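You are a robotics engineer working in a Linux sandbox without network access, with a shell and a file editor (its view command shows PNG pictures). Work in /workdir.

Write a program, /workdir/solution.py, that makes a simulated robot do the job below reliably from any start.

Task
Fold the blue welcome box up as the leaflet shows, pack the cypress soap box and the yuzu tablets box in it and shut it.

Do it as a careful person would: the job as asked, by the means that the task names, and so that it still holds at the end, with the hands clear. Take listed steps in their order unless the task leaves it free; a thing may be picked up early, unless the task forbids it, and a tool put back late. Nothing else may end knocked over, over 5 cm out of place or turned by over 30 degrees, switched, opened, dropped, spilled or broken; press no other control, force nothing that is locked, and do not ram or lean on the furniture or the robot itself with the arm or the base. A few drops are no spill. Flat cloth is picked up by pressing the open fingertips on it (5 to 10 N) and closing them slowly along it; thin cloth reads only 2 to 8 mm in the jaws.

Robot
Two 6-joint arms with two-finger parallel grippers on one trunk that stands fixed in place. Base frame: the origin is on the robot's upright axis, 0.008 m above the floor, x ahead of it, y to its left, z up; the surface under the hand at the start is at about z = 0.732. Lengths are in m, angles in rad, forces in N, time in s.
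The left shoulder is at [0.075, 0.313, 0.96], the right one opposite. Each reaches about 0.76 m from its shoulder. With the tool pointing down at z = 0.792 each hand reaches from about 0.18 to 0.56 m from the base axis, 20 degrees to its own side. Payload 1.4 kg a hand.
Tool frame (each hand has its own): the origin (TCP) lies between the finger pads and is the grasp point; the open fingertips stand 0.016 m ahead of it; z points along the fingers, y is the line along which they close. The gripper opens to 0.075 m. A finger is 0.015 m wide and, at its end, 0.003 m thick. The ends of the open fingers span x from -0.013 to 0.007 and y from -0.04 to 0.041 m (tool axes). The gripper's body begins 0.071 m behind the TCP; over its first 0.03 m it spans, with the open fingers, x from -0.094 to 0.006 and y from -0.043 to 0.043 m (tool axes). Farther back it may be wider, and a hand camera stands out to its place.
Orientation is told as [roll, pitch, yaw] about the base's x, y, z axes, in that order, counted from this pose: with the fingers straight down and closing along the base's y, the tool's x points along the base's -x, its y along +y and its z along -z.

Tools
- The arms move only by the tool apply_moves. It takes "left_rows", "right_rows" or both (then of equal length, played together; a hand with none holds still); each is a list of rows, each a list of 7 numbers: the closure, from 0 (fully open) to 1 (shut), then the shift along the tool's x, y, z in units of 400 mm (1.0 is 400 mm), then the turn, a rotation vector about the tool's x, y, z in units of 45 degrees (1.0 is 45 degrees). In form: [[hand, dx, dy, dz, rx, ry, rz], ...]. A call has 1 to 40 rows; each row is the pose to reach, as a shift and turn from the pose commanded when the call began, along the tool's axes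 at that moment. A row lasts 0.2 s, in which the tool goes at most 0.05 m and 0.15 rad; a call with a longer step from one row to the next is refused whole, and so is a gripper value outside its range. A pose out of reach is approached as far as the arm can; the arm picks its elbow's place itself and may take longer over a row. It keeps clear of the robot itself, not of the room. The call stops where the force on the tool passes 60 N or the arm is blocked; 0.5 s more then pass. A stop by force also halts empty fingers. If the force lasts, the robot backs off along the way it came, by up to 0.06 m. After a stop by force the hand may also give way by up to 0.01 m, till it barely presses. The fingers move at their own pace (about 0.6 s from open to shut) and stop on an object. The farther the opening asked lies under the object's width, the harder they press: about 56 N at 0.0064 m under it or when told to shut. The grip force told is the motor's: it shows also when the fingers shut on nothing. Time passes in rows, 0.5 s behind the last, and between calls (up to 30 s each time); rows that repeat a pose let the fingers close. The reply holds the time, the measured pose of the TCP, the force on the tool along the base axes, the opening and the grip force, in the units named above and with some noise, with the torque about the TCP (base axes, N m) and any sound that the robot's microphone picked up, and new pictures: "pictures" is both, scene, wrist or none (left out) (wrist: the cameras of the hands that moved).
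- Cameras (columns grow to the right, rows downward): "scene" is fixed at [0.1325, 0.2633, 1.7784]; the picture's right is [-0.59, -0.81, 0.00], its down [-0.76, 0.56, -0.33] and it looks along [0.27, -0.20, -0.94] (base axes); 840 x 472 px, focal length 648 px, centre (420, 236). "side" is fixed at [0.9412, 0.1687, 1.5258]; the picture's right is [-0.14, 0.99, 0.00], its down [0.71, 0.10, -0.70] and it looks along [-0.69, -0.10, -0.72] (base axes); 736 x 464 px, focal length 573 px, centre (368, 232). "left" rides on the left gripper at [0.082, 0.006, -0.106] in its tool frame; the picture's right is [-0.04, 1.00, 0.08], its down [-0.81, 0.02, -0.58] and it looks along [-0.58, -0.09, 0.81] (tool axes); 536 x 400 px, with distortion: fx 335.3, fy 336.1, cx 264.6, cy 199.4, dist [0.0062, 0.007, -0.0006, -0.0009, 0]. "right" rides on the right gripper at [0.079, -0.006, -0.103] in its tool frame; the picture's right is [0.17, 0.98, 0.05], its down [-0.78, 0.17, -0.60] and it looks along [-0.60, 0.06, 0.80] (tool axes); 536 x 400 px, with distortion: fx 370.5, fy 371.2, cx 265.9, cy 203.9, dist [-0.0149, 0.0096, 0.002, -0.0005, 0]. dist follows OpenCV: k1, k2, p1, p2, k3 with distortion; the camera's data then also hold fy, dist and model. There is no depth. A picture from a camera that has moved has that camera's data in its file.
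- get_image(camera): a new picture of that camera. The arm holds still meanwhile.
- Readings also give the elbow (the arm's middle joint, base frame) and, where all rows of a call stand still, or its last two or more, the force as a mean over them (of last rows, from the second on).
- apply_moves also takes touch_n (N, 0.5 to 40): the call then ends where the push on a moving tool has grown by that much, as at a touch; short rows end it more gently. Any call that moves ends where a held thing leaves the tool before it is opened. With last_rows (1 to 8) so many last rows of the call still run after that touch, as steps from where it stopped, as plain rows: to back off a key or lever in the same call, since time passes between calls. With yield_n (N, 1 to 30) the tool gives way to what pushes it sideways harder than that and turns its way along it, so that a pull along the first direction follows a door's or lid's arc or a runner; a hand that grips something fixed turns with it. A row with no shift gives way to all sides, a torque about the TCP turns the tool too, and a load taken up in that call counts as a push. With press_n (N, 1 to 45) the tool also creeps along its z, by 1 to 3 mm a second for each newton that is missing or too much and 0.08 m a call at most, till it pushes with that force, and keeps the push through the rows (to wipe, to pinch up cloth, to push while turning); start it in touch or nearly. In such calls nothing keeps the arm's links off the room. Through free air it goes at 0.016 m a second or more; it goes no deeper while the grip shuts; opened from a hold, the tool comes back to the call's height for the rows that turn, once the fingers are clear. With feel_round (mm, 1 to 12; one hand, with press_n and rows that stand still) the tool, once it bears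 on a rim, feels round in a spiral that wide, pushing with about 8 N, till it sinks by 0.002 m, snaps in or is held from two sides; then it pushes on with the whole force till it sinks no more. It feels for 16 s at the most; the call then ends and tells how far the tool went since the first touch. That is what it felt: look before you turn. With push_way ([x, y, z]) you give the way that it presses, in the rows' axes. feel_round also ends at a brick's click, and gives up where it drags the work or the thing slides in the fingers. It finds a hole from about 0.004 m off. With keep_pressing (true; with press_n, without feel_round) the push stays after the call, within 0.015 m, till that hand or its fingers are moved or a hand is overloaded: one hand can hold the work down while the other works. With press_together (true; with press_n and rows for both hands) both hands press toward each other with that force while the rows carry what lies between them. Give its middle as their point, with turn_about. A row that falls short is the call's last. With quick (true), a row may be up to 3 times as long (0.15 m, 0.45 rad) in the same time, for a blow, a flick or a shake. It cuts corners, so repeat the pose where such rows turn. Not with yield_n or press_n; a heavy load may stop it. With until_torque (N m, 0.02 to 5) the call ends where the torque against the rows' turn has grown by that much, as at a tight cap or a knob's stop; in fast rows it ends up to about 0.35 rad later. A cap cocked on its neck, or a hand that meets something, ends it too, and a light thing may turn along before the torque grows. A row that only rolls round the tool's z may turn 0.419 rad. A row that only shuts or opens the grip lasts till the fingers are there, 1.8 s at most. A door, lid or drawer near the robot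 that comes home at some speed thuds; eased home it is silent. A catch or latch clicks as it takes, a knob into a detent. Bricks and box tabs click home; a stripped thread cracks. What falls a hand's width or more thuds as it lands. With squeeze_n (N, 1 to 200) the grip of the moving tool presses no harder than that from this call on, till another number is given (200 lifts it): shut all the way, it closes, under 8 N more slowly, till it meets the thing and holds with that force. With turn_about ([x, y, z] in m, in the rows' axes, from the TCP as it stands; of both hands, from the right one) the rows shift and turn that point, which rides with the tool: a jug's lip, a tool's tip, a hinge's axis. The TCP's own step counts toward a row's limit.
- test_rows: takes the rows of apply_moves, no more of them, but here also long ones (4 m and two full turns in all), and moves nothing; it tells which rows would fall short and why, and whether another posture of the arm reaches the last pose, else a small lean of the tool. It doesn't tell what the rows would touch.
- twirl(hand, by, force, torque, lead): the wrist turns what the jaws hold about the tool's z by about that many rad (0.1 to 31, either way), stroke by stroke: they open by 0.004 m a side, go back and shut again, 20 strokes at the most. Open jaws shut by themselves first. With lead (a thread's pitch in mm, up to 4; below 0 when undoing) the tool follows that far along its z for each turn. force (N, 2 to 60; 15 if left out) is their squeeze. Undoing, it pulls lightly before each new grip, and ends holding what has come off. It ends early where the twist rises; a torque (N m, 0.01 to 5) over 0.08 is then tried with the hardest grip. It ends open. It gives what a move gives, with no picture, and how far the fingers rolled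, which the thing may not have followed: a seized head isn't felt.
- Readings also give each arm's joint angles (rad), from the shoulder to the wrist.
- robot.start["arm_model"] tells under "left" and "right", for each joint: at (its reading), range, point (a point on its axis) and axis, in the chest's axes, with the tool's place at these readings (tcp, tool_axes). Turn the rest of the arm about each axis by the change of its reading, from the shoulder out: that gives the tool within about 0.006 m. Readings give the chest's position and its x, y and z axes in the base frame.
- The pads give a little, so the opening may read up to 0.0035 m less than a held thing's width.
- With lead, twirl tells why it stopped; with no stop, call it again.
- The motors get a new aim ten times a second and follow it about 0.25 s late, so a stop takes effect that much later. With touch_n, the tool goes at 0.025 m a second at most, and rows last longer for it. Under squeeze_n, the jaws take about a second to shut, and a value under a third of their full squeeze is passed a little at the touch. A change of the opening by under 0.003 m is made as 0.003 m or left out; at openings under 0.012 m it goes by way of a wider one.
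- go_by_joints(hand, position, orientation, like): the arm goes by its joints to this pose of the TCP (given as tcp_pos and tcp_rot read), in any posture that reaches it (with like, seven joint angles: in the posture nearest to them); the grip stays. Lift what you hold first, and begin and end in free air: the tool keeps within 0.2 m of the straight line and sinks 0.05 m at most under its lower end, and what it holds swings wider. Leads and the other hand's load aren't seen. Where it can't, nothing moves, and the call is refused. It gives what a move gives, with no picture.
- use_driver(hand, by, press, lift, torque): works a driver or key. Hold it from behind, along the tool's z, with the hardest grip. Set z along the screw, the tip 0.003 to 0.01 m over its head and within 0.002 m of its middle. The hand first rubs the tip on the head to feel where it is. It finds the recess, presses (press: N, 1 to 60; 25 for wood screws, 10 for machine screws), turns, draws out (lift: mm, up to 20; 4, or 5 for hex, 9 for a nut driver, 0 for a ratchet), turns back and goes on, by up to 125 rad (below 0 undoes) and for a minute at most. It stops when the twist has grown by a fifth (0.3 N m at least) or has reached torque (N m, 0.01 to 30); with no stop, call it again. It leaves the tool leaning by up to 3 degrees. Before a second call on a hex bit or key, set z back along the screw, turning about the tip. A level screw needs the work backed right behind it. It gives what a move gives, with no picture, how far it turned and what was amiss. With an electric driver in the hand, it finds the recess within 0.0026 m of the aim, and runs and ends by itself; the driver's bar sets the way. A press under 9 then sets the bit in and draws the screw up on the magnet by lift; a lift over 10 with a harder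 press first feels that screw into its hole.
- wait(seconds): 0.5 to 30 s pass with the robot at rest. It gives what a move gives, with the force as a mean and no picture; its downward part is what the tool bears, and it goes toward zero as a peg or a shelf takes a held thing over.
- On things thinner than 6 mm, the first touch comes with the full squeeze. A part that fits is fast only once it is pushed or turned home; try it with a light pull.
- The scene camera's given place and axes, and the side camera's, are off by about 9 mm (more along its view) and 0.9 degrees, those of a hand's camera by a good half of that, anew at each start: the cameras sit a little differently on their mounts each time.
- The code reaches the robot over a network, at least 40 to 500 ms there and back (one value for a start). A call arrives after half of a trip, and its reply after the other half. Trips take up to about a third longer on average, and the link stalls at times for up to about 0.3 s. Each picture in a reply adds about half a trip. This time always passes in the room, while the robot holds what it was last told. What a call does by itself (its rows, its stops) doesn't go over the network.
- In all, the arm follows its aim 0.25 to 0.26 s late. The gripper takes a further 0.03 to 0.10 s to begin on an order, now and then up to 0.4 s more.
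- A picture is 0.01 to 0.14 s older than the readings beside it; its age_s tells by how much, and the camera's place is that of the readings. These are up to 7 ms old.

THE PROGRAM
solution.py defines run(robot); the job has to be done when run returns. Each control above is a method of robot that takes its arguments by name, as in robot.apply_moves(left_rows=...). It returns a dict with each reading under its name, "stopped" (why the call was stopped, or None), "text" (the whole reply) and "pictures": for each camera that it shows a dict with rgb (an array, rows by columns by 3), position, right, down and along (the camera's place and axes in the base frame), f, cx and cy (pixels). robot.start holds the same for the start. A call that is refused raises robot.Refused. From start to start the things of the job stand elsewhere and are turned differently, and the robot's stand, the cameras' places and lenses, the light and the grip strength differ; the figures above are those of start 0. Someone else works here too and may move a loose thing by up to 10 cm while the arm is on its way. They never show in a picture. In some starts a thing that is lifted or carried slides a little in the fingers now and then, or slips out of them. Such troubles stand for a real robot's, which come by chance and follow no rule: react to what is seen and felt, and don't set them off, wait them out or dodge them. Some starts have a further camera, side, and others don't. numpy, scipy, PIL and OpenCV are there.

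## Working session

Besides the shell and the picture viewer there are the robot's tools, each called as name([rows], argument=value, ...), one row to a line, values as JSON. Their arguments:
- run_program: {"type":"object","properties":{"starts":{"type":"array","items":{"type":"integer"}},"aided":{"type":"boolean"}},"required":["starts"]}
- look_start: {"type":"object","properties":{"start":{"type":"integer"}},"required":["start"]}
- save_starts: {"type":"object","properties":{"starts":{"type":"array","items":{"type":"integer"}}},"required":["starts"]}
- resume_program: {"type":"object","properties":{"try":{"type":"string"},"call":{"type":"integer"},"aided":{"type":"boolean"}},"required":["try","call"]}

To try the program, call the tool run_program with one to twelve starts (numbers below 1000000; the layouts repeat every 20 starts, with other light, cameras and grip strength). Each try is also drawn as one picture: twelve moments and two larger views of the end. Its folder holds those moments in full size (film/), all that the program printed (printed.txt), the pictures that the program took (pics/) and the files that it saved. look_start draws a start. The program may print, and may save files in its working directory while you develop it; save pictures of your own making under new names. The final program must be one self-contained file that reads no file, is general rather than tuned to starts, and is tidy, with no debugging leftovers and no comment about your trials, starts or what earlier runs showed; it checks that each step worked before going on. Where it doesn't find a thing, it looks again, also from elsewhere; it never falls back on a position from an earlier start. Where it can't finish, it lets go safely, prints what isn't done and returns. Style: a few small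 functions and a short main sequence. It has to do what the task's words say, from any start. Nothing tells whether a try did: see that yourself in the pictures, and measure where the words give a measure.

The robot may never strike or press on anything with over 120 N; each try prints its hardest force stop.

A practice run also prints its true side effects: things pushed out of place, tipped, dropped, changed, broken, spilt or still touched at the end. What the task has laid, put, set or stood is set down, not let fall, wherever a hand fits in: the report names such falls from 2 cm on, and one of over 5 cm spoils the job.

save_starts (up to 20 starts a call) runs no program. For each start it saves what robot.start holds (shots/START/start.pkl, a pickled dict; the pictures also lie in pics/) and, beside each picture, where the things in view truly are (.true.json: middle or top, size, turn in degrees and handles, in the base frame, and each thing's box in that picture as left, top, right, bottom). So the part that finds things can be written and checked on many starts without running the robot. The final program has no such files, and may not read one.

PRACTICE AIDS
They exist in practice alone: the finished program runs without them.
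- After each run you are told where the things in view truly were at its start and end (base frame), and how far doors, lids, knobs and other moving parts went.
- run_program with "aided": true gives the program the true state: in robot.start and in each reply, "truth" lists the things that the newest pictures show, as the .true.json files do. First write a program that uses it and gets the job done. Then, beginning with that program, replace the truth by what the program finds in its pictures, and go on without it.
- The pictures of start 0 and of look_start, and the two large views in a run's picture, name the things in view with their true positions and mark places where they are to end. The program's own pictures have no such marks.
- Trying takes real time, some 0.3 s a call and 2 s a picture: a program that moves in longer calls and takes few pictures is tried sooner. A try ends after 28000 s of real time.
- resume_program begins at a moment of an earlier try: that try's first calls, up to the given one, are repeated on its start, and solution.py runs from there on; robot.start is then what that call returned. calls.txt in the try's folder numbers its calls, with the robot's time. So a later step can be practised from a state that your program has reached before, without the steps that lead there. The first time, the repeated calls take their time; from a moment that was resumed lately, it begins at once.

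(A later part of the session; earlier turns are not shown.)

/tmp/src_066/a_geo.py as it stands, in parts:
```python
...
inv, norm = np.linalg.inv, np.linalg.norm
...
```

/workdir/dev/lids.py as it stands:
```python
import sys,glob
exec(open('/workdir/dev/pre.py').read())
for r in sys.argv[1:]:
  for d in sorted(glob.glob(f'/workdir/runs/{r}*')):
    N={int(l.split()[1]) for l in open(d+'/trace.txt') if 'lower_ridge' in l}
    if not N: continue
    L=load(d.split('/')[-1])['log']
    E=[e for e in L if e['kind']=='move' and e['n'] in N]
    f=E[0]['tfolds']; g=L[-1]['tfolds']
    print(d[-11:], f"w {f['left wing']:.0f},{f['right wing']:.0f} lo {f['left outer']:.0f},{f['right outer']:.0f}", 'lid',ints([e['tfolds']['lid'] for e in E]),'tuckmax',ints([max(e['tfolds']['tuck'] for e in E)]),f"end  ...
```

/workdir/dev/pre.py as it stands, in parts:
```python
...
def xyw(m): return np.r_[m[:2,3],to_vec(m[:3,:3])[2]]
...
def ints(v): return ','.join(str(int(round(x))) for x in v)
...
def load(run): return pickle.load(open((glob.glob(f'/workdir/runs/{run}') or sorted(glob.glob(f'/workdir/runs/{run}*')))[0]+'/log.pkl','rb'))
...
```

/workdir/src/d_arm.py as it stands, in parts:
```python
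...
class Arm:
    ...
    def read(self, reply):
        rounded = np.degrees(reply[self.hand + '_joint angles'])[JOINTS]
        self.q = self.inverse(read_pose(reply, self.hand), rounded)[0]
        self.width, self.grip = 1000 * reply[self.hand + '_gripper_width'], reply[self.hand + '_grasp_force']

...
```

```bash
cd /workdir; python3 dev/sum.py 098 | cut -c1-420; python3 dev/lids.py 098
```

```text
098_start48 slide 79:slide pry=19 slide back=45 slide pry=16 back=77 front=84 press=85 ear=84 ear=89 ear=87 ear=87 roll=82 seat=94 roll=81 [319 e0,0,0 lo70-36] seat=93 put_in put_in wing=91 wing=89 close_lid=92 [600 DONE]
098_start53 set_aside slide pry=14 slide back=43 slide pry=8 slide pry=19 back=76 front=64 slide press=84 press=81 397:press=81 417:press=81 slide press=81 476:press=81 slide ear=86 ear=93 slide ear=86 ear=94 roll=93 seat=95 roll=83 [640 e1,0,0 lo69-34] seat=93 put_in put_in wing=90 wing=92 close_lid=90 [946 DONE]
098_start55 set_aside slide pry=14 back=41 slide pry=9 206:pry=19 back=77 front=85 press=82 268:press=82 288:press=82 308:press=82 328:press=82 ear=84 ear=86 ear=84 ear=86 roll=75 [431 ! draw_down+8 right hand : row 1 (row 1: robot's body; short by 0.01 m and 0.035 rad)] [432 ! draw_down+8 right hand : row 1 (row 1: robot's body; short by 0.023 m and 0.07 rad)] [433 ! draw_down+9 right hand : row 1 (row 1: robot's bo
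098_start59 [57 spot 1.00@519,-377 e1,1,-2 | 0.57@452,212 e-2,1,1] set_aside slide pry=19 back=44 slide pry=14 slide back=77 front=84 press=81 294:press=82 314:press=83 ear=85 ear=88 ear=86 ear=92 roll=93 seat=95 roll=93 seat=94 put_in put_in wing=92 wing=91 close_lid=92 [713 DONE]
098_start61 slide pry=15 slide back=44 slide pry=14 back=76 front=77 press=84 press=81 222:press=82 slide press=82 279:press=82 slide press=82 ear=85 slide ear=93 ear=84 ear=89 roll=90 seat=93 roll=84 seat=92 put_in [498 TROUBLE a small box is no longer where it was] 509:put_in put_in wing=91 wing=90 close_lid=92 [807 DONE]
098_start62 set_aside slide pry=18 back=45 pry=17 slide back=77 front=86 press=87 ear=85 ear=86 ear=85 ear=87 roll=93 seat=93 roll=86 seat=92 put_in put_in wing=92 wing=92 close_lid=92 [712 DONE]
098_start63 set_aside slide pry=10 148:pry=18 back=44 slide pry=7 201:pry=12 211:pry=21 back=77 front=87 press=83 ear=85 ear=86 ear=86 ear=87 roll=75 [357 ! draw_down+8 right hand : row 2 (row 2: robot's body; short by 0.015 m and 0.035 rad)] seat=92 roll=80 seat=95 put_in put_in wing=93 wing=93 close_lid=91 [663 DONE]
098_start66 set_aside slide pry=19 back=43 [178 ! hold+4 right hand : row 8 (row 8: robot's body; short by 0.015 m and 0.052 rad)] slide pry=14 slide back=77 front=85 press=86 ear=86 ear=86 ear=86 ear=86 roll=81 seat=92 roll=88 [397 e1,0,0 lo70-35] seat=92 put_in put_in wing=91 wing=91 close_lid=91 [725 DONE]
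098_start70 [57 spot 1.11@561,348 e0,2,-2 | 0.53@576,-112 e0,0,1] set_aside [118 TROUBLE a small box is not in the jaws] 124:set_aside slide pry=16 back=44 slide pry=14 back=77 front=86 press=82 338:press=82 358:press=82 378:press=82 398:press=82 ear=86 ear=86 ear=85 ear=86 roll=86 seat=92 roll=83 [530 e1,-2,0 lo69-35] seat=95 put_in put_in wing=92 wing=94 close_lid=91 [836 DONE]
098_start71 set_aside slide pry=7 181:pry=17 back=44 slide pry=11 236:pry=17 back=77 front=85 press=83 ear=84 ear=85 ear=86 ear=86 roll=80 seat=92 roll=82 seat=94 put_in put_in wing=91 wing=93 close_lid=91 [748 DONE]
098_start72 set_aside slide pry=7 147:pry=16 slide back=40 slide pry=7 216:pry=17 slide back=76 front=63 slide press=83 press=80 329:press=81 slide 373:slide press=81 410:press=81 slide 455:slide press=81 slide 518:slide ear=84 ear=87 ear=85 ear=91 roll=86 seat=94 roll=93 seat=93 put_in put_in wing=92 wing=93 close_lid=92 [908 DONE]
098_start78 slide pry=18 slide back=42 slide pry=13 140:pry=18 slide back=76 front=84 press=83 215:press=84 ear=84 ear=89 ear=86 ear=86 roll=81 seat=93 roll=78 [358 ! draw_down+8 left hand : row 1 (row 1: robot's body; short by 0.013 m and 0.035 rad)] seat=93 put_in put_in wing=93 wing=90 close_lid=92 [625 DONE]
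098_start48 w 91,89 lo 90,90 lid 12,19,28,34,38,43,48,55,60,66,69 tuckmax 117 end 91.5 w 91,89
098_start53 w 90,92 lo 90,90 lid 11,17,27,33,36,38,45,52,58,62,64,68 tuckmax 118 end 89.7 w 90,92
098_start55 w 91,92 lo 90,90 lid 13,22,32,35,40,44,50,56,62,66 tuckmax 112 end 91.5 w 91,92
098_start59 w 92,91 lo 90,90 lid 11,20,28,33,39,43,49,56,62,66,69 tuckmax 113 end 91.5 w 92,91
098_start61 w 91,90 lo 90,90 lid 12,20,30,33,36,41,47,54,61,65,68,72 tuckmax 113 end 91.5 w 91,90
098_start62 w 92,92 lo 90,90 lid 10,16,23,30,35,38,44,51,55,60,64,69 tuckmax 119 end 91.5 w 92,92
098_start63 w 93,93 lo 90,90 lid 12,19,23,25,26,31,36,42,48,54,58,63 tuckmax 125 end 91.4 w 93,93
098_start66 w 91,91 lo 90,90 lid 9,14,22,30,34,38,43,50,57,61,65,66 tuckmax 122 end 91.4 w 91,91
098_start70 w 92,94 lo 90,90 lid 13,22,33,36,42,45,51,59,64,69 tuckmax 114 end 91.4 w 92,94
098_start71 w 91,93 lo 90,90 lid 11,19,28,33,37,39,43,44,47,48,52,60,70 tuckmax 129 end 91.4 w 91,93
098_start72 w 92,93 lo 90,90 lid 11,20,27,32,35,40,46,54,60,64,67,70 tuckmax 112 end 91.5 w 92,93
098_start78 w 92,90 lo 90,90 lid 11,18,29,34,39,44,48,54,60,67,70 tuckmax 117 end 91.5 w 92,90
```

```bash
cd /workdir && cp -r src keep/src_098; python3 dev/sum.py 098_start55 | cut -c330-700; grep "lower_ridge\|hold_side" runs/098_start71/trace.txt | cut -c1-100; awk '$2>=115 && $2<=121' runs/098_start70/trace.txt | cut -c1-130;  awk '$2>=397 && $2<=408' runs/098_start53/trace.txt | cut -c1-130; tail -9 runs/098_start53/trace.txt | cut -c1-110
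```

```text
y; short by 0.023 m and 0.07 rad)] [433 ! draw_down+9 right hand : row 1 (row 1: robot's body; short by 0.008 m and 0.017 rad)] seat=90 [445 ! draw_down+8 right hand : row 1 (row 1: robot's body; short by 0.009 m and 0.017 rad)] [446 ! draw_down+8 right hand : row 1 (row 1: robot's body; short by 0.023 m and 0.052 rad)] [447 ! draw_down+9 right hand : row 1 (row 1: rob
1 713 hold_side+6 || l -2,120,30 e-2,2,-7
1 724 lower_ridge+6 lid=11 tuck=96|| r 27,9,152 e-3,5,2
1 725 lower_ridge+6 back=91 lid=19 tuck=103|| r 14,9,141 e-5,5,-2
1 726 lower_ridge+6 lid=28|| r 2,10,128 e-8,6,-4
1 727 lower_ridge+6 lid=33 tuck=105|| r -3,11,123 e-8,7,-2
1 728 lower_ridge+6 lid=37 tuck=110|| r -7,11,118 e-6,7,0
1 729 lower_ridge+6 lid=39 tuck=118|| r -9,10,114 e-2,7,2
1 730 lower_ridge+6 lid=43 tuck=120|| r -11,10,109 e0,6,3
1 731 lower_ridge+6 tuck=128|| r -11,9,103 e5,5,4
1 732 lower_ridge+6 lid=47|| r -13,9,96 e6,5,4
1 733 lower_ridge+6 || r -14,7,91 e8,3,4
1 734 lower_ridge+6 lid=52|| r -16,7,86 e7,3,5
1 735 lower_ridge+6 lid=60|| r -20,7,77 e5,3,2
1 736 lower_ridge+6 lid=70 tuck=123|| r -24,8,67 e2,4,-3
1 115 grip_gently+3 || r 1,3,8 e1,3,3
1 116 grip_gently+4 || r 1,2,7 e1,2,2
1 117 take+10 || r -3,-5,9 e-3,-5,-11
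1 118 set_aside+4 || r -1,0,18 e-1,0,-2
0 118 TROUBLE a small box is not in the jaws
1 119 retreat+8 || l -178,530,211 e0,0,0 r 168,219,126 e1,0,-4
1 120 park+2 || l -106,225,175 e-1,0,0 r -103,226,175 e2,1,0
0 120   c 218,-241,61 z0 t0 y 145,252,104 z0 t0
1 121 park+2 || l -179,530,210 e1,0,0 r -181,529,210 e-1,-1,0
1 397 park+2 |box -6,4,1| l -104,224,174 e1,-1,-1 r -105,224,175 e0,-1,0
0 397   look 381,-9,2 e0,0,0 front84+0 back81-0 lfe-1+0 lbe-1+0 rfe-1-0 rbe-1+0
0 397 press_wall left 1
1 398 hold+3 || r 3,165,21 e3,0,3
1 399 hold+4 || r -4,168,-1 e-4,3,-8
1 400 press_wall+3 || l 150,19,49 e0,0,2
1 401 press_wall+4 back=132|| l 26,21,33 e5,2,-5 r -2,167,1 e-2,2,-6
1 402 press_home+4 back=135|| l 29,16,24 e20,-3,3 r -2,168,1 e-2,3,-6
1 403 press_home+4 || l 27,16,20 e18,-3,-1 r -2,168,1 e-2,3,-6
1 404 press_home+4 |box -9,1,2| l 24,16,14 e15,-3,-7 r -4,168,1 e-4,3,-6
1 405 press_home+4 lbe=-3 rbe=-3|box -9,1,2| l 25,16,15 e15,-3,-7 r -4,168,1 e-4,3,-6
1 406 press_home+4 back=137|box -9,1,2| l 25,16,15 e15,-3,-7 r -4,168,2 e-4,3,-6
1 407 press_home+4 |box -9,1,2| l 25,16,15 e16,-3,-7 r -4,168,2 e-4,3,-6
1 408 press_home+7 back=81 rbe=-1|box -15,4,3| l -103,224,173 e2,-1,-2 r -10,165,-0 e-10,0,-7
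1 938 press_lid+2 lid=90 tuck=90|box 2,0,3| r -42,7,60 e4,3,-4
1 939 press_lid+3 |box 2,0,3| r -43,7,57 e3,3,-7
1 940 press_lid+4 |box 2,0,3| r -46,8,77 e1,4,-3
1 941 press_lid+5 |box 2,0,3| r -45,6,161 e2,2,-3
1 942 let_go+1 |box 1,-1,3| l 0,167,145 e-1,-3,-2
1 943 park+2 |box 1,-1,3| l -105,226,173 e0,1,-2 r -103,226,175 e2,1,0
0 943   c 11,1,-89 z3 t0 y 9,-2,89 z21 t0
0 946   look 389,-2,2 e1,0,-1 lid90+2 tuck90-5
0 946 DONE
```

```bash
cd /workdir && awk '$2>=57 && $2<=64' runs/098_start70/trace.txt | cut -c1-130; awk '$2>=124 && $2<=200' runs/098_start70/trace.txt | grep -v grip_gently | head -14 | cut -c1-130; sed -n 116,119p runs/098_start70/calls.txt; python3 - <<'EOF'
exec(open('/workdir/dev/pre.py').read())
L=load('098_start70')['log']
for e in L:
    if e['kind']=='move' and e['n'] in (62,110,112,114,116,117,118): print(e['n'],ints(e['qs']['right']),round(e['ws']['right'],1),[ints(xyw(inv(e['frame'])@m)) for k,(m,t) in e['items'].items() if 'soap' in k],[t['size'] for k,(m,t) in e['items'].items() if 'soap' in k])
EOF
grep -h "take+10" runs/098*/trace.txt | sed 's/.*|| //' | tr '\n' ';'
```

```text
0 57   spot 1.11@561,348 e0,2,-2 | 0.53@576,-112 e0,0,1
0 57 set_aside 
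1 60 look_closely+4 || r -76,0,132 e-1,0,2
0 61   near 0.62@578,-112 e0,-2,1
1 62 look_closely+4 || r -36,2,62 e1,0,2
0 63   near 0.46@579,-113 e-1,-3,1
1 64 take+8 || r 1,1,8 e1,1,3
0 124   spot 1.12@561,348 e0,2,-2 | 1.06@584,-149 e0,1,1
0 124 set_aside 
1 127 look_closely+4 || r -60,0,133 e0,0,3
0 128   near 0.63@588,-151 e1,-3,1
1 129 look_closely+4 || r -41,1,65 e2,1,5
0 130   near 0.38@586,-151 e-1,-2,1
1 131 take+8 || r 0,0,8 e0,0,3
116 192.9 s apply_moves
117 193.8 s apply_moves
118 197.4 s apply_moves
119 199.7 s apply_moves
62 16,64,46,59,71,-72 75.0 ['0,2,-1'] [[0.074, 0.05, 0.017]]
110 20,71,43,52,72,-68 51.3 ['1,1,-1'] [[0.074, 0.05, 0.017]]
112 20,71,44,52,72,-68 52.5 ['1,1,-1'] [[0.074, 0.05, 0.017]]
114 20,71,44,52,72,-69 51.6 ['1,1,0'] [[0.074, 0.05, 0.017]]
116 20,71,43,52,73,-68 51.3 ['1,0,0'] [[0.074, 0.05, 0.017]]
117 20,71,43,54,73,-68 51.3 ['-2,8,0'] [[0.074, 0.05, 0.017]]
118 12,54,76,32,94,10 50.7 ['37,71,55'] [[0.074, 0.05, 0.017]]
r -3,-2,13 e-3,-2,-7;l -1,6,11 e-1,6,-9;l -5,4,12 e-5,4,-8;r 4,-1,17 e4,-1,-3;l -5,0,11 e-5,0,-9;r 3,-4,10 e3,-4,-10;r -6,-1,11 e-6,-1,-9;l -4,0,15 e-4,0,-5;l 2,3,13 e2,3,-7;r 4,0,14 e4,0,-6;l -5,0,14 e-5,0,-6;r -1,-4,14 e-1,-4,-6;l 5,-1,10 e5,-1,-10;r 3,-1,14 e3,-1,-6;r -2,0,14 e-2,0,-6;l 5,2,16 e5,2,-4;r 4,-2,16 e4,-2,-4;r -3,1,15 e-3,1,-5;l 2,3,16 e2,3,-4;r -6,0,14 e-6,0,-6;r -5,0,14 e-5,0,-6;l 2,2,13 e2,2,-7;r -3,-5,9 e-3,-5,-11;r -6,-5,7 e-6,-5,-13;r -6,1,9 e-6,1,-11;l 0,5,12 e0,5,-8;r -3,-2,12 e-3,-2,-8;r -5,2,12 e-5,2,-8;l -3,0,18 e-3,0,-2;r -6,0,13 e-6,0,-7;r 6,-2,16 e6,-2,-4;l 4,3,16 e4,3,-4;r 1,-5,10 e1,-5,-10;l -3,1,17 e-3,1,-3;
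```

```bash
cd /workdir && grep -h "take+16" runs/094*/trace.txt | sed 's/.*|| //; s/.* e/e/' | tr '\n' ';'; echo; grep -h "set_down+2" runs/098*/trace.txt | sed 's/.*| //' | tr '\n' ';'; awk '$2>=425 && $2<=462' runs/098_start55/trace.txt | grep -v "park\|free_front" | cut -c1-105
```

```text
e1,-3,-7;e6,-1,-11;e-2,-4,-5;e-1,4,-9;e-2,3,-3;e4,1,-4;e-3,-1,-3;e0,-4,-5;e1,4,-8;e4,-5,-10;e2,3,-7;e3,-5,-11;e4,-1,-9;e0,5,-6;e4,3,-7;e0,3,-5;e-2,2,-4;e0,-4,-7;e-4,0,-5;e2,4,-4;e4,0,-6;e-2,0,-6;e-3,1,-7;e-5,1,-6;e1,-1,0;e-2,0,0;e1,6,3;e-5,0,-5;
r 9,3,12 e-3,3,-2;l 9,2,29 e-3,2,-2;l -3,-1,3 e-3,-1,-2;r 11,0,14 e-1,0,0;l 10,0,28 e-2,0,-3;r -1,-1,5 e-1,-1,0;r 9,-3,15 e-3,-3,1;l 11,0,33 e-1,0,2;l -3,0,3 e-3,0,-2;r 12,0,16 e0,0,2;l 10,1,31 e-2,1,0;r 9,0,15 e-3,0,1;l 10,1,31 e-2,1,0;r -1,0,7 e-1,0,2;r 10,0,14 e-2,0,0;l 12,0,32 e0,0,1;r -1,0,5 e-1,0,0;r 11,0,14 e-1,0,0;l 15,-3,33 e3,-3,2;r -2,-1,4 e-2,-1,-1;r 10,2,17 e-2,2,3;l 12,-1,30 e0,-1,-1;r 0,-1,9 e0,-1,4;r 8,3,12 e-4,3,-2;l 9,0,29 e-3,0,-2;r -1,0,4 e-1,0,-1;r 10,3,12 e-2,3,-2;l 12,1,31 e0,1,0;r -1,0,5 e-1,0,0;r 9,0,16 e-3,0,2;l 10,1,29 e-2,1,-2;r 10,2,13 e-2,2,-1;l 12,-1,31 e0,-1,0;1 425 turn_side_over+8 rt=89 ri=43|| r -21,79,37 e3,2,0
1 426 turn_side_over+14 ri=70|| r -23,82,13 e-1,-1,-3
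1 427 roll_side+15 rt=70 ri=110|| r -22,90,14 e0,0,-3 w8
1 428 draw_down+2 || r -22,90,14 e0,0,-3
1 429 draw_down+5 || r -22,90,15 e-1,0,-2 w9
1 430 draw_down+8 rt=74 ri=106|| r -27,92,1 e-5,2,-9 w9
0 431 ! draw_down+8 right hand : row 1 (row 1: the arm would meet the robot's body; short by 0.01 m and 0
1 431 draw_down+8 || r -27,94,0 e-6,4,-10 w9
0 432 ! draw_down+8 right hand : row 1 (row 1: the arm would meet the robot's body; short by 0.023 m and 
1 432 draw_down+8 || r -27,93,0 e-6,3,-10 w9
0 433 ! draw_down+9 right hand : row 1 (row 1: the arm would meet the robot's body; short by 0.008 m and 
1 433 draw_down+9 || r -27,93,0 e-6,3,-12 w9
1 434 draw_down+10 || r -105,223,175 e0,-2,0
0 440   look 372,2,0 e0,-1,0 rbe89-5 ro90+1 rt75+15 ri104-14
0 440 seat right
1 441 seat+3 || r -22,87,16 e0,-3,2
1 442 draw_down+2 || r -24,90,16 e-3,0,-1
1 443 draw_down+5 || r -23,89,16 e-2,-1,-1 w9
1 444 draw_down+8 rt=77 ri=104|| r -30,92,1 e-9,2,-9 w9
0 445 ! draw_down+8 right hand : row 1 (row 1: the arm would meet the robot's body; short by 0.009 m and 
1 445 draw_down+8 || r -31,92,1 e-9,2,-9 w9
0 446 ! draw_down+8 right hand : row 1 (row 1: the arm would meet the robot's body; short by 0.023 m and 
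1 446 draw_down+8 || r -31,92,1 e-9,2,-9 w9
0 447 ! draw_down+9 right hand : row 1 (row 1: the arm would meet the robot's body; short by 0.006 m and 
1 447 draw_down+9 || r -31,92,1 e-9,2,-11 w9
1 448 draw_down+10 || r -105,222,175 e0,-3,0
1 449 seat+7 || r -10,85,72 e0,-2,2
0 450 ! seat+8 heard: click
1 450 seat+8 rt=90 ri=89|| r -20,90,54 e-10,3,-7
1 451 seat+9 back=88|| r -30,144,111 e0,-3,0
0 455   look 371,1,1 e0,0,0 back88-0 ro90+1 rt90-0 ri89+1
0 455 roll_side left
1 456 grip_front+3 || r -54,43,27 e-1,-2,2
1 457 grip_front+4 || r -53,43,26 e-1,-2,1 w2
1 458 grip_front+5 || r -53,43,26 e0,-2,1 w2
1 459 grip_front+9 || r -54,44,25 e-1,-1,0 w2
0 461   look 371,2,1 e1,0,0 
1 462 lift_side+3 |box -5,-3,0| l -17,245,11 e0,2,2 r -57,46,57 e-3,1,-4 w2
```

```bash
cd /workdir && wc -l src/*.py && cat src/g_fold.py
```

```text
  116 src/a_geo.py
   84 src/b_box.py
  169 src/c_see.py
  144 src/d_arm.py
  219 src/e_rig.py
   73 src/f_items.py
  370 src/g_fold.py
  171 src/h_pack.py
  152 src/i_shut.py
   20 src/z_main.py
 1518 total


# ---------------------------------------------------------------- folding the tray

TRAY = {name: 0. if name.endswith(('floor', 'lid', 'tuck', 'wing')) else 89.5 for name in PANELS}
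CORNER = (6.5, 0, 0)  # the fingertip's edge on the camera's side
SLANT = dict(out=25, spot=CORNER)
NOTCH = np.array([[(111, 108, 0), (.35, 1, 0)]])  # where a fingertip can push the blank, and the way out from there
WALL_FOOT = np.array([[(52, 75, CARD), (-1, 0, 0)]])
FLAP_EDGES = np.array([[(-49, 200, 0), (-1, 0, 0)], [(49, 200, 0), (1, 0, 0)], [(15, 221, 0), (0, 1, 0)]])


def cos(deg):
    return np.cos(np.radians(deg))


def sin(deg):
    return np.sin(np.radians(deg))


def on(panel, folds, *point):
    """Where a point of a panel lies at these folds, and the panel's normal."""
    m = panel_poses(folds)[panel]
    return carry(m, point), m[:3, 2]


def attempt(rig, action, *args):
    """Carries an action out and leaves both hands parked; tells whether it ran to its end."""
    try:
        action(rig, *args)
        rig.park()
        return True
    except Trouble:
        rig.retreat()
        return False


def loose_parts(rig):
    """How the walls and the ears may stand now; while the lid is low, the box may as well rest on that."""
    folds = rig.folds
    if folds['back'] < 45:
        return [[{'back': deg, 'floor': tipped * deg} for deg in range(0, 46, 3) for tipped in (0, 1)]]
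    walls = [angles(name, int(folds[name]) - 18, 102, 2) for name in ('back', 'front') if folds[name] > 45]
    ears = [angles(name, -48, 0, 6) if folds[name] < 45 else angles(name, 60, 99) for name in folds if 'ear' in name]
    return walls + ears if folds['right outer'] < 20 else []


def crease(rig, name, good, least, action, *args):
    """Repeats an action till the fold stays at a good angle; it has to keep the least one."""
    for _ in range(5):
        if rig.folds[name] >= good:
            return
        if rig.folds['right outer'] < 20:
            square(rig)
        choices = *loose_parts(rig), angles(name, int(rig.folds[name]) - 9, 108, 2)
        if attempt(rig, action, *args):
            rig.folds[name] = good + 5
        rig.look(*choices)
    if rig.folds[name] < least:
        raise Trouble(f'the {name} flap stays at only {rig.folds[name]:.0f} degrees')


def slide(rig, choice):
    """Pushes the box by its edges, with fingertips that are kept a hair above the table, on which they would jam."""
    def edge_point(hand, edge, s, away=0.):
        return carry(rig.own(hand, between(rig.place, goal, s)), edge[0] + away * edge[1])

    def pulled(hand, edge):
        start, outside, end = (edge_point(hand, edge, *step) for step in ((0, 0), (0, 1), (1, 0)))
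        return (end - start) @ (outside - start)

    def touch(hand, s, away=0.):
        x, y, z = edge_point(hand, edges[hand], s, away)
        back = np.interp(norm(HOME[:2, 3] + (x, y) - SHOULDER), (349, 650), (-15, 52))
        if choice is NOTCH:
            return at(x, y, z, yaw=0, back=max(3, back), spot=CORNER)
        return at(x, y, z, out=38, back=max(3, back), spot=CORNER) if choice is WALL_FOOT else at(x, y, z, back=back, **SLANT)

    def trails():
        return np.array([rig.trail(hand) for hand in HANDS])

    rig.frame, goal = HOME, pose(p=(rig.goal, 0 if choice is NOTCH else np.clip(rig.place[1, 3], -30, 30), TABLE))
    edges = {hand: min(choice, key=lambda edge: pulled(hand, edge)) for hand in HANDS}
    length = max(norm(edge_point(hand, edge, 1) - edge_point(hand, edge, 0)) for hand, edge in edges.items())
    rig.go('left', *([shifted(touch(hand, 0, 12), 0, z / 3, z) for z in (80, 12, 0)] for hand in HANDS))
    rig.go('left', *(pushing(touch(hand, 0, 12), 0, 0, -6) for hand in HANDS))
    levels, lifts, end = 1 - trails()[:, 2], -1 - trails()[:, 2], 1 + 6 / length
    for step in [(0, 6)] + [(s, 0) for s in np.linspace(0, end, 2 + int(length / 8))]:
        rig.go('left', *(shifted(touch(hand, *step), 0, 0, lift) for hand, lift in zip(HANDS, lifts)))
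        lifts += .8 * (levels - lifts + trails()[:, 2]) + np.maximum(norm(trails()[:, :2], axis=1) - 9, 0) / 4
    rig.go('left', *([shifted(touch(hand, end, 6), 0, z / 3, z) for z in (15, 80)] for hand in HANDS))


def square(rig):
    """Brings the box to where it is to be worked on."""
    flat = rig.folds['back'] < 8
    for _ in range(5):
        if rig.in_place(1 if flat else (1, 2, 1)):
            return
        near = rig.place[0, 3] < 270  # no hand fits between such a box and the robot
        attempt(rig, slide, FLAP_EDGES if not (flat or near) else NOTCH if rig.folds['back'] < 25 else WALL_FOOT)
        rig.look(*loose_parts(rig))
    if not rig.in_place(3):
        raise Trouble('the box does not slide into place')


def hold(rig, hand, way):
    """Presses the box on the table."""
    touch = pushing(way, 0, 0, 0)
    rig.go(hand, [shifted(touch, 0, 50, 110), shifted(touch, 0, 0, 11)])
    rig.go(hand, [touch, way], step=6)


def let_go(rig, hand):
    rig.go(hand, [shifted(rig.here(hand), *shift) for shift in ((0, 0, 0), (0, 0, 15), (0, 50, 110))], step=25)


def flap_hold(drag=0.):
    return at(0, 170, CARD, out=40, width=OPEN, spot=CORNER, push=(drag, 0, -30))


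def pry(rig, hand, x, y):
    """Starts a crease: one finger pins the floor at x, y while the other grips the flap's cut edge and levers it up."""
    def way(tilt, z, span=OPEN, force=0.):
        way = at(x, y, z, back=np.sign(x) * tilt, spot=(0, -np.sign(x) * span / 2, 0), push=(0, 0, -force))
        return opened(way, OPEN if span == OPEN else 20)

    level = -np.degrees(CARD / OPEN)
    rig.go(hand, [way(level, 110), way(level, 12)])
    rig.go(hand, [way(level, CARD), way(level, CARD, OPEN, 36)], step=4)
    rig.go(hand, way(level, CARD, 71, 36), hold=4, squeeze_n=22)
    rig.go(hand, [way(tilt, CARD, 71 - tilt ** 2 / 450, 36) for tilt in range(5, 36, 5)], hold=10)
    rig.go(hand, [way(20, CARD, 69, 30), way(20, CARD, OPEN, 30)], hold=2)
    rig.go(hand, [way(15, CARD), way(15, 40), way(0, 110)], step=15, squeeze_n=200)


def back_way(deg, force=0.):
    """A finger behind the lid's wing; while that is low, it also bears on the wing's edge, turned away from the leaflet."""
    reach, drop = np.interp(deg, (40, 70, 90, 130, 170), (148, 145, 145, 132, 130)), np.interp(deg, (90, 130), (15, 0))
    swing = np.interp(deg, (40, 70), (20, 0))
    return at(51.5 + reach * cos(deg), 98, reach * sin(deg) - drop, out=50 - swing / 5, swing=swing,
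              push=force * ry(-deg) @ (np.interp(deg, (30, 54), (-3, 0)), 0, 1))


def fold_back(rig, hand, end):
    """Swings the back wall to that angle, by the lid."""
    if rig.folds['back'] < 32:
        start, under = 14, [(160, 175, 110), (184, 160, 20), (206, 98, 18), (189, 98, 18)]
    else:
        start, under = 30, [(120, 210, 110), (160, 180, 40), (186, 98, 40)]
    hold(rig, OTHER[hand], flap_hold())
    rig.go(hand, [at(*p, out=46, swing=20) for p in ((30, 210, 140), *under)])
    rig.go(hand, [back_way(deg, 1.5) for deg in range(start, end + 1, 8)], hold=25)
    rig.go(hand, [back_way(deg) for deg in np.linspace(end, .8 * end - 42, 8)])
    rig.go(hand, [at(120, 210, rig.here(hand)[0][2, 3] + 17, out=50), at(80, 215, 150, out=45), PARK])
    let_go(rig, OTHER[hand])


def fold_front(rig, hand):
    """Swings the front wall over, with a finger under its edge."""
    def way(deg, force=0.):
        return at(-54 - 58 * cos(deg), -50, 58 * sin(deg) - np.interp(deg, (15, 45), (12, 9)), **SLANT,
                  back=np.interp(deg, (30, 90), (18, 0)), push=(force, 0, force * cos(deg) / 2))

    hold(rig, OTHER[hand], flap_hold())
    rig.go(hand, [shifted(way(15), *shift) for shift in ((0, 120, 120), (-6, 0, 50), (-6, 0, 0))])
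    rig.go(hand, [way(deg, 3) for deg in range(15, 96, 8)], flap_hold(-3), step=5)
    rig.go(hand, [at(-32, -50, 48, **SLANT, push=(4, 0, 0)), wall_way(-1, 135, 3)], step=5)
    press_home(rig, hand, -1, 149)


def wall_way(s, deg, force=0.):
    """A fingertip on the outside of the back wall (s = 1) or of the front wall."""
    return at(s * (51.5 + 46 * cos(deg) + 3 * sin(deg)), 25 if s > 0 else -50, 1.5 + 46 * sin(deg) - 1.5 * cos(deg), **SLANT,
              push=(-s * force * sin(deg), 0, force * cos(deg)))


def to_wall(s, y=25):
    behind, before = ((20, 215, 150), (150, 200, 120), (150, 130, 45), (150, y, 45)), ((-95, 0, 110), (-95, -50, 45))
    return [at(*p, **SLANT) for p in (behind if s > 0 else before)]


def press_home(rig, hand, s, deg):
    """Presses a wall that leans inward down to that angle till its crease has set, and takes both hands away."""
    force = 4.
    for _ in range(6):
        rig.go(hand, wall_way(s, deg, force), flap_hold(4 * s), step=5, hold=3)
        force = np.clip(force + np.clip(rig.trail(hand) @ wall_way(s, deg, 1)[1][1:], -7, 7), 0, 34)
    back = [wall_way(s, deg) for deg in range(135, 110 if s > 0 else 70, -10)]
    rig.go(hand, [wall_way(s, 135, 3), *back, *to_wall(s)[::-1], PARK], flap_hold())
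    let_go(rig, OTHER[hand])


def press_wall(rig, hand, s):
    """Presses a wall far over, and yet farther if that has been done before."""
    hold(rig, OTHER[hand], flap_hold())
    rig.go(hand, to_wall(s))
    rig.go(hand, [wall_way(s, deg, 3) for deg in range(115 if s > 0 else 75, 136, 10)], flap_hold(3 * s))
    press_home(rig, hand, s, 154 if rig.folds['back' if s > 0 else 'front'] < 79 else 160)


def raise_walls(rig):
    crease(rig, 'back', 13, 9, pry, 'left', 36, 104)
    crease(rig, 'back', 32, 25, fold_back, 'left', 94)  # high enough to clear the leaflet, low enough for the next pry
    rig.goal = HOME[0, 3]
    crease(rig, 'front', 13, 9, pry, 'right', -38, 45)
    crease(rig, 'back', 60, 50, fold_back, 'left', 142)
    crease(rig, 'front', 55, 55, fold_front, 'left')
    crease(rig, 'front', 81, 72, press_wall, 'left', -1)
    crease(rig, 'back', 82.5, 76, press_wall, 'left', 1)


def fold_ear(rig, hand, wall):
    """Swings an ear in from below, while the other hand's open jaws hold the floor and keep the walls upright."""
    def way(deg, force=0., reach=36.):
        point, normal = on(f'left {wall} ear', {wall: rig.folds[wall], f'left {wall} ear': deg}, s * 68, 90 + reach, -3)
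        return at(*point, yaw=80, out=22, back=np.interp(deg, (0, 150), (25, 30 if s > 0 else -15)),
                  push=force * normal if deg < 90 else (0, -force, 0))

    s, start = 1 if wall == 'back' else -1, min(-35, rig.folds[f'{hand} {wall} ear'] - 28)
    hold(rig, OTHER[hand], at(4, 37, 9, out=35, back=13, width=54, spot=CORNER, push=(0, 0, -34)))
    rig.go(hand, [shifted(way(start), 0, 80, 100), shifted(way(start + 10, 0, 70), 0, 0, 20), way(start)])
    rig.go(hand, [way(deg, 2) for deg in (*range(-15, 136, 15), 152)], hold=20)
    rig.go(hand, [way(deg) for deg in (130, 110, 90, 70)] + [shifted(way(70), 0, 70, 60), PARK])
    let_go(rig, OTHER[hand])


def fold_ears(rig):
    for hand, wall in 2 * list(product(HANDS, ('back', 'front'))):  # the second round is for ears that were knocked back
        crease(rig, f'{hand} {wall} ear', 78, 70, fold_ear, hand, wall)


def grip_front(rig, hand, grip=at(-53, 45, 25, out=30, back=2)):
    """Takes the front wall between the jaws, sets it upright and, if need be, the box straight."""
    wide = opened(shifted(grip, 1.5 - 45 * cos(rig.folds['front']), 0, 0), 30)
    rig.go(hand, [shifted(wide, 0, 50, 90), wide])
    rig.go(hand, opened(wide, 0), hold=3, squeeze_n=30)
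    rig.go(hand, grip)
    if not rig.in_place():
        rig.frame = rig.place = HOME
        rig.go(hand, grip, step=10)
    rig.go(hand, pushing(grip, 0, 0, -10))
    rig.folds['front'] = 90.
    rig.look(hands=[OTHER[hand]])


def free_front(rig, hand):
    wide = opened(shifted(rig.here(hand), -5, 0, 0), 20)
    rig.go(hand, rig.here(hand), hold=2)
    rig.go(hand, [wide] * 3 + [shifted(wide, 0, 20, 70 - wide[0][2, 3]), shifted(wide, -30, 140, 70), PARK], squeeze_n=200)


def lift_way(deg, force=0.):
    """A finger's flank under the edge of the side flap."""
    point, normal = on('left outer', {'left outer': deg}, -30, 214.6, -1.5)
    width = np.interp(deg, (35, 85), (0, 68))
    return at(*point, yaw=0, lean=18, out=min(45, 100 - deg), width=width, spot=(6.5, -5.5 - width / 2, -22),
              push=force * (normal + (deg < 55) * rx(90) @ normal))


def roll_way(deg, width=68.):
    """One fingertip on the inner wall as it turns over the upright outer wall, which stands between the jaws."""
    top = min(88, .85 * deg)
    point, normal = on('left inner', {'left outer': 90, 'left top': top, 'left inner': deg - top}, -30, 196, -2)
    return at(*point, yaw=0, lean=18, out=np.interp(deg, (0, 60), (10, 0)), width=width, spot=(6.5, -width / 2, 0),
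              push=2.5 * normal)


def astride(y, z, width, force=0., out=0.):
    """The jaws astride a side wall, with the outer fingertip at y and z."""
    return at(-28, y, z, yaw=0, lean=18, out=out, width=width, spot=(6.5, width / 2, 0), push=(0, 0, -force))


TO_SIDE = [at(-40, 200, 130, yaw=0), astride(105, 90, 30), astride(105, 12, 30)]


def lift_side(rig, hand):
    """Gets a finger under a side flap, while the other hand lifts the box, and creases the flap."""
    grip = rig.here(OTHER[hand])
    rig.go(hand, [shifted(lift_way(12.5), 0, 40, z) for z in (80, 0)], shifted(grip, 0, 0, 36))
    rig.go(hand, lift_way(12.5), step=15)
    rig.go(hand, [lift_way(15, 1), lift_way(25, 1)], [grip, pushing(grip, 0, 0, -14)], step=10)
    rig.go(hand, [lift_way(deg, 1) for deg in (35, 45, 55, 65, 75)], hold=5)
    rig.go(hand, [lift_way(55), shifted(lift_way(35), 0, 30, 0), shifted(lift_way(35), 0, 30, 70)])


def turn_side_over(rig, hand):
    """Turns a creased side flap up and over, whether it is still straight or has been rolled before."""
    outer = rig.folds[hand + ' outer']
    if rig.folds[hand + ' top'] + rig.folds[hand + ' inner'] < 55:
        rig.go(hand, [shifted(lift_way(15), 0, y, z) for y, z in ((40, 90), (40, 0), (0, 0))])
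        rig.go(hand, [lift_way(deg, 1) for deg in (25, 35, 45, 55, 65, 75, 85, 90)])
        rig.go(hand, [roll_way(deg) for deg in range(15, 91, 15)])
        rig.go(hand, [roll_way(105), roll_way(120)])
        rig.go(hand, [roll_way(deg, width) for deg, width in np.linspace((120, 62), (135, 37), 5)])
    else:
        rig.go(hand, [astride(180, z, OPEN, out=45) for z in (110, 46 * sin(outer))])
        rig.go(hand, [astride(95 + 48 * cos(deg), 47 * sin(deg), OPEN, out=45) for deg in np.linspace(outer, 92, 4)], step=10)
        rig.go(hand, [*[astride(93, 47, 50, out=45)] * 3, astride(93, 47, 50, out=20),
                      roll_way(108, 47), roll_way(122, 43), roll_way(135, 37)], step=6)
    rig.go(hand, [astride(96, 30, 24, 2)] * 3 + [astride(96, 14, 27, 4)], step=6, hold=3)
    if rig.trail(hand)[2] < -10:
        raise Trouble('the inner wall does not go down')


def side_states(hand):
    """How a side flap may stand: rolled, straight or sprung back."""
    sprung = [(outer, *rest) for outer in range(0, 71, 5) for rest in ((0, 0), (35, 5), (55, 18), (55, 60), (30, 62))]
    return [dict(zip((hand + ' outer', hand + ' top', hand + ' inner'), state)) for state in [(90, 90, 90)] + sprung]


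def draw_down(rig, hand):
    """Pinches a rolled side and slides down it, which draws its tab into the slot."""
    rig.go(hand, astride(97, 15, 14), hold=2)
    for squeeze in (9, 13, 18):  # the lightest grip that closes the wall slides best
        if rig.arms[hand].width > 10.5:
            rig.go(hand, opened(astride(96, 15, 12), 0), hold=4, squeeze_n=squeeze)
    for force in (28, 37, 46):
        if 'click' not in rig.heard:
            rig.go(hand, opened(astride(96, 8, 12, force), 0), step=2, hold=8)
    rig.go(hand, opened(astride(96, 10, 12), 0))
    rig.go(hand, [TO_SIDE[-1]] * 2 + TO_SIDE[::-1] + [PARK], squeeze_n=200)


def roll_side(rig, hand):
    """Rolls a side flap over the ears and pinches it."""
    rig.heard = ''
    grip_front(rig, OTHER[hand])
    if rig.folds[hand + ' outer'] < 22:
        lift_side(rig, hand)
    if rig.folds[OTHER[hand] + ' outer'] < 82:  # the ear of a leaning wall stands too high for the roll
        upright = [at(120, 210, 135, out=50), *(back_way(deg) for deg in (58, 70, 84, 97))]
        rig.go(hand, upright, hold=3)
        rig.go(hand, upright[::-1], step=15)
    rig.go(hand, PARK)
    rig.look(angles('back', 66, 96), side_states(hand), hands=[hand])
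    if rig.folds['back'] < 77:
        raise Trouble('the back wall leans too far')
    turn_side_over(rig, hand)
    rig.go(hand, opened(astride(96, 15, 12), 0), hold=8, squeeze_n=50)
    if not 6 < rig.arms[hand].width < 13:
        raise Trouble('the side wall does not close up')
    draw_down(rig, hand)
    free_front(rig, OTHER[hand])


def seat(rig, hand):
    """Presses a rolled side down, so that its tab clicks home."""
    if 'click' not in rig.heard:
        rig.go(hand, TO_SIDE)
        draw_down(rig, hand)
    top = at(-10, 87, 61, back=15)
    above = [shifted(top, -20, 60, 50), shifted(top, 0, 0, 35), shifted(top, 0, 0, 9)]
    rig.go(hand, above)
    rig.go(hand, pushing(top, 0, 0, -28), step=6, hold=3)
    rig.go(hand, [top, *above[::-1]])


def roll_sides(rig):
    for hand in ('right', 'left'):
        rig.heard, seated = '', rig.folds[hand + ' outer'] > 82
        for _ in range(6):
            if not seated:
                action = seat if rig.folds[hand + ' outer'] > 82 else roll_side
                attempt(rig, action, hand)
                rig.look(side_states(hand))
                seated = action == seat and rig.folds[hand + ' outer'] > 82 and 'click' in rig.heard
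        if not seated:
            raise Trouble(f'the tab of the {hand} side has not clicked home')
    rig.folds = dict(TRAY)
```

```bash
cd /workdir && cat src/h_pack.py src/z_main.py
```

```text
# ---------------------------------------------------------------- handling the small boxes

def nearer_hand(item):
    return 'left' if item.place[1, 3] > 0 else 'right'


def best_grasp(rig, hand, item):
    """Makes the item's frame that of the next moves; gives the yaw and the leans that reach it best."""
    def ease(grasp):
        room = min(8, *(rig.room(hand, at(0, 0, z, **grasp)) for z in (5, 60)))
        return room - abs(grasp['lean'] - 12) / 10 - abs(grasp['out']) / 3 - at(0, 0, 0, **grasp)[0][:3, 0] @ forward

    rig.frame = item.place
    forward = rig.own(hand, np.eye(4))[:3, 0]
    return max((dict(yaw=yaw, lean=lean, out=out) for yaw in (0, 180) for lean in (0, 12, 22, 32)
                for out in (0, -8, 8, -16, 16)), key=ease)


def look_closely(rig, hand, item, ways, reach):
    """Finds a small box anew from the first of these waypoints that shows all of it, drawn back as far as that needs."""
    corners = carry(item.place, list(product((-52, 52), (-32, 32), (0, HEIGHT))))
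    ways = [shifted(way, *back * way[0][:2, 0], 0) for back in range(0, 61, 10) for way in ways]
    rig.go(hand, max(ways, key=lambda way: (min(3, rig.room(hand, way)), rig.sees(hand, way, corners))), hold=1)
    found = find_items(rig.view(hand), item.place[:3, 3], reach)
    if not found:
        raise Trouble('a small box is no longer where it was')
    return found[0]


def take(rig, hand, item):
    """Grips a small box across its width, looking at it twice on the way down; gives the hand's lean."""
    x, y = item.place[:2, 3] - SHOULDER * (1, SIDE[hand])
    rig.frame = pose(rz(np.degrees(np.arctan2(y, x))), item.place[:3, 3])
    high = [at(-45 - 1.5 * lean, 0, 130, yaw=0, lean=lean, width=OPEN) for lean in (0, 10, 20, 30)]
    item = look_closely(rig, hand, item, high, 120)
    item = look_closely(rig, hand, item, [at(0, 0, 60, width=OPEN, **best_grasp(rig, hand, item))], 25)
    grasp = best_grasp(rig, hand, item)
    rig.go(hand, [at(0, 0, z, width=OPEN, **grasp) for z in (60, 5)], step=15)
    grip_gently(rig, hand)
    carry_to(rig, hand, [at(0, 0, 20, **grasp)])
    return grasp['lean']


def grip_gently(rig, hand):
    """Narrows the jaws bit by bit till they hold, each time from afar, as their own steps would crush a carton."""
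    for width in np.arange(58, 40, -.25):
        rig.go(hand, opened(rig.here(hand), width + 6), hold=1, squeeze_n=200)
        rig.go(hand, opened(rig.here(hand), width), hold=2, squeeze_n=3)
        if rig.arms[hand].grip > 2.3:
            return


def carry_to(rig, hand, ways, step=25.):
    rig.go(hand, [opened(way, rig.arms[hand].told.effort[0]) for way in ways], step=step)
    if not rig.arms[hand].holds_item():
        raise Trouble('a small box is not in the jaws')


def set_down(rig, hand, way):
    """Lowers what the hand holds till it rests, and lets it go."""
    carry_to(rig, hand, [shifted(way, 0, 0, 12), way] + [pushing(way, 0, 0, -2)] * 3, step=12)
    loose = opened(way, rig.arms[hand].width + 7)
    rig.go(hand, [loose] * 4 + [shifted(loose, 0, 0, 90)], step=20, squeeze_n=200)


def flat_goal(rig):
    """Where the flat blank is to lie: as near to HOME as the leaflet, which stands somewhere behind it, surely allows."""
    ways = np.array([rz(deg)[:, 0] for deg in range(-22, 23, 2)]).T
    behind = np.maximum((np.vstack(outlines(rig.place, {})) @ ways).max(0), 530)
    room = (behind - (np.vstack(outlines(np.eye(4), {})) @ ways).max(0)) / ways[0]
    return min(HOME[0, 3], room.min())


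def work_area(rig, x):
    """How far each cell of MAP is from where the blank and the hands will pass."""
    free = np.ones(MAP.shape[:2], np.uint8)
    for s in np.linspace(0, 1, 12):
        for p in outlines(between(rig.place, pose(p=(x, 0, TABLE)), s), {}):
            cv2.fillConvexPoly(free, cells(p), 0)
    for near, far, side in ((x - 110, 480, 200), (x - 55, 435, 215), (325, 375, 260), (x, max(x + 261, 575), 135)):
        cv2.fillConvexPoly(free, cells(np.array([(near, -side, 0), (near, side, 0), (far, side, 0), (far, -side, 0)])), 0)
    return CELL * cv2.distanceTransform(free, cv2.DIST_L2, 5)


def in_the_way(item, area, margin):
    points = [(a * item.size[0], b * item.size[1], 0) for a in (-.5, 0, .5) for b in (-.5, .5)]
    columns, rows = cells(carry(item.place, points)).T
    return area[rows, columns].min() < margin


def bare_table(view, distance):
    """How far each cell of MAP is from the table's rim and from other things than the small box at that distance."""
    colours, wood, pale = (cv2.blur(view.from_above(m, TABLE), (3, 3)) for m in surfaces(view))
    ring, table = (distance > 60) & (distance < 90), wood * pale > .3
    if table[ring].mean() < .3:
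        return np.zeros_like(wood)
    change = colours - np.median(colours[ring & table], 0)
    steep = cv2.morphologyEx(colours, cv2.MORPH_GRADIENT, np.ones((3, 3))).max(2)
    odd = ((np.ptp(change, axis=2) > .2) | (np.abs(change.mean(2)) > .4) | (steep > .1)) & (distance > 62)
    _, marks, sizes, _ = cv2.connectedComponentsWithStats(np.uint8(odd))
    room = CELL * cv2.distanceTransform(np.uint8(~odd | (sizes[marks, cv2.CC_STAT_AREA] < 150)), cv2.DIST_L2, 5)
    _, patches = cv2.connectedComponents(np.uint8(room > 12))
    return room * (patches == patches.flat[distance.argmin()])


def free_spot(rig, hand, item, area):
    """A place near a small box that is clear of everything and of the work area, and easy to reach."""
    distance, reach = (norm(MAP[..., :2] - p, axis=2) for p in (item.place[:2, 3], SHOULDER * (1, SIDE[hand])))
    room = np.maximum(*(bare_table(rig.view(camera), distance) for camera in ('scene', hand)))
    clearance = cv2.erode(np.minimum(room, area), np.ones(np.int32(item.size / CELL)))
    merit = np.minimum(clearance, 30) - 100 * (clearance < 12) - distance / 20 - np.maximum(np.abs(reach - 370) - 110, 0) / 4
    if merit.max() < -20:
        raise Trouble('there is no free place for a small box that is in the way')
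    return pose(p=MAP.reshape(-1, 3)[merit.argmax()] + (0, 0, TABLE))


def set_aside(rig, item, area):
    hand = nearer_hand(item)
    spot, lean = free_spot(rig, hand, item, area), take(rig, hand, item)
    rig.frame = spot
    carry_to(rig, hand, [at(0, 0, 20, yaw=0, lean=lean)])
    set_down(rig, hand, at(0, 0, 5, yaw=0, lean=lean))


def make_room(rig):
    """Sets the small boxes aside where they are in the way."""
    rig.goal = flat_goal(rig)
    area = work_area(rig, rig.goal)
    for margin in range(13, 0, -2):
        items = [item for item in spot_items(rig, 2) if in_the_way(item, area, margin)]
        if not items:
            rig.park()
            rig.look()
            return
        attempt(rig, set_aside, items[0], area)
    raise Trouble('a small box stays in the way')


def put_in(rig, item, level):
    """Lays a small box in the tray, on so many others; the hand leans back, so that the wrist clears the open lid."""
    hand = nearer_hand(item)
    lean = take(rig, hand, item)
    rig.frame = rig.place
    carry_to(rig, hand, [at(20, 310, 30, yaw=-20, lean=lean), at(-25, 235, 30, lean=lean)])
    rig.look(hands=[])
    carry_to(rig, hand, [at(0, y, 92, lean=lean, back=14) for y in (200, 0)])
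    set_down(rig, hand, at(12, 0, CARD + 11 + level * HEIGHT, lean=lean, back=14))
    rig.go(hand, shifted(rig.here(hand), -15, 150, 20))


def contents(rig):
    """The colour in the middle of the tray, apart from its brightness."""
    view = rig.view('scene')
    points = carry(rig.place, [[(x, y, 25) for x in range(-10, 31, 2) for y in range(-30, 31, 2)]])
    colour = np.median(sample(surfaces(view)[0], project(view.pic, view.camera, points))[0], 0)
    return colour - colour.mean()


def pack(rig):
    packed = 0
    for _ in range(8):
        item = min(spot_items(rig, 2 - packed), key=lambda i: i.size[0])
        before = contents(rig)
        attempt(rig, put_in, item, packed)
        rig.look()
        packed += int(norm(contents(rig) - before) > .12)
        if packed == 2:
            return
    raise Trouble('a small box could not be put in')


# ---------------------------------------------------------------- the job

STEPS = [('finding the box', calibrate), ('making room', make_room), ('raising the front and back walls', raise_walls),
         ('folding the ears in', fold_ears), ('rolling the side walls', roll_sides), ('packing', pack),
         ('shutting the lid', shut)]


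def run(robot):
    rig = Rig(robot)
    for n, (_, step) in enumerate(STEPS):
        try:
            step(rig)
        except (Trouble, robot.Refused) as trouble:
            print(f"Stopped, since {trouble}. Not done: {', '.join(name for name, _ in STEPS[n:])}.")
            with suppress(Trouble, robot.Refused):
                rig.retreat()
            return
    print('The box is folded, packed and shut.')
```

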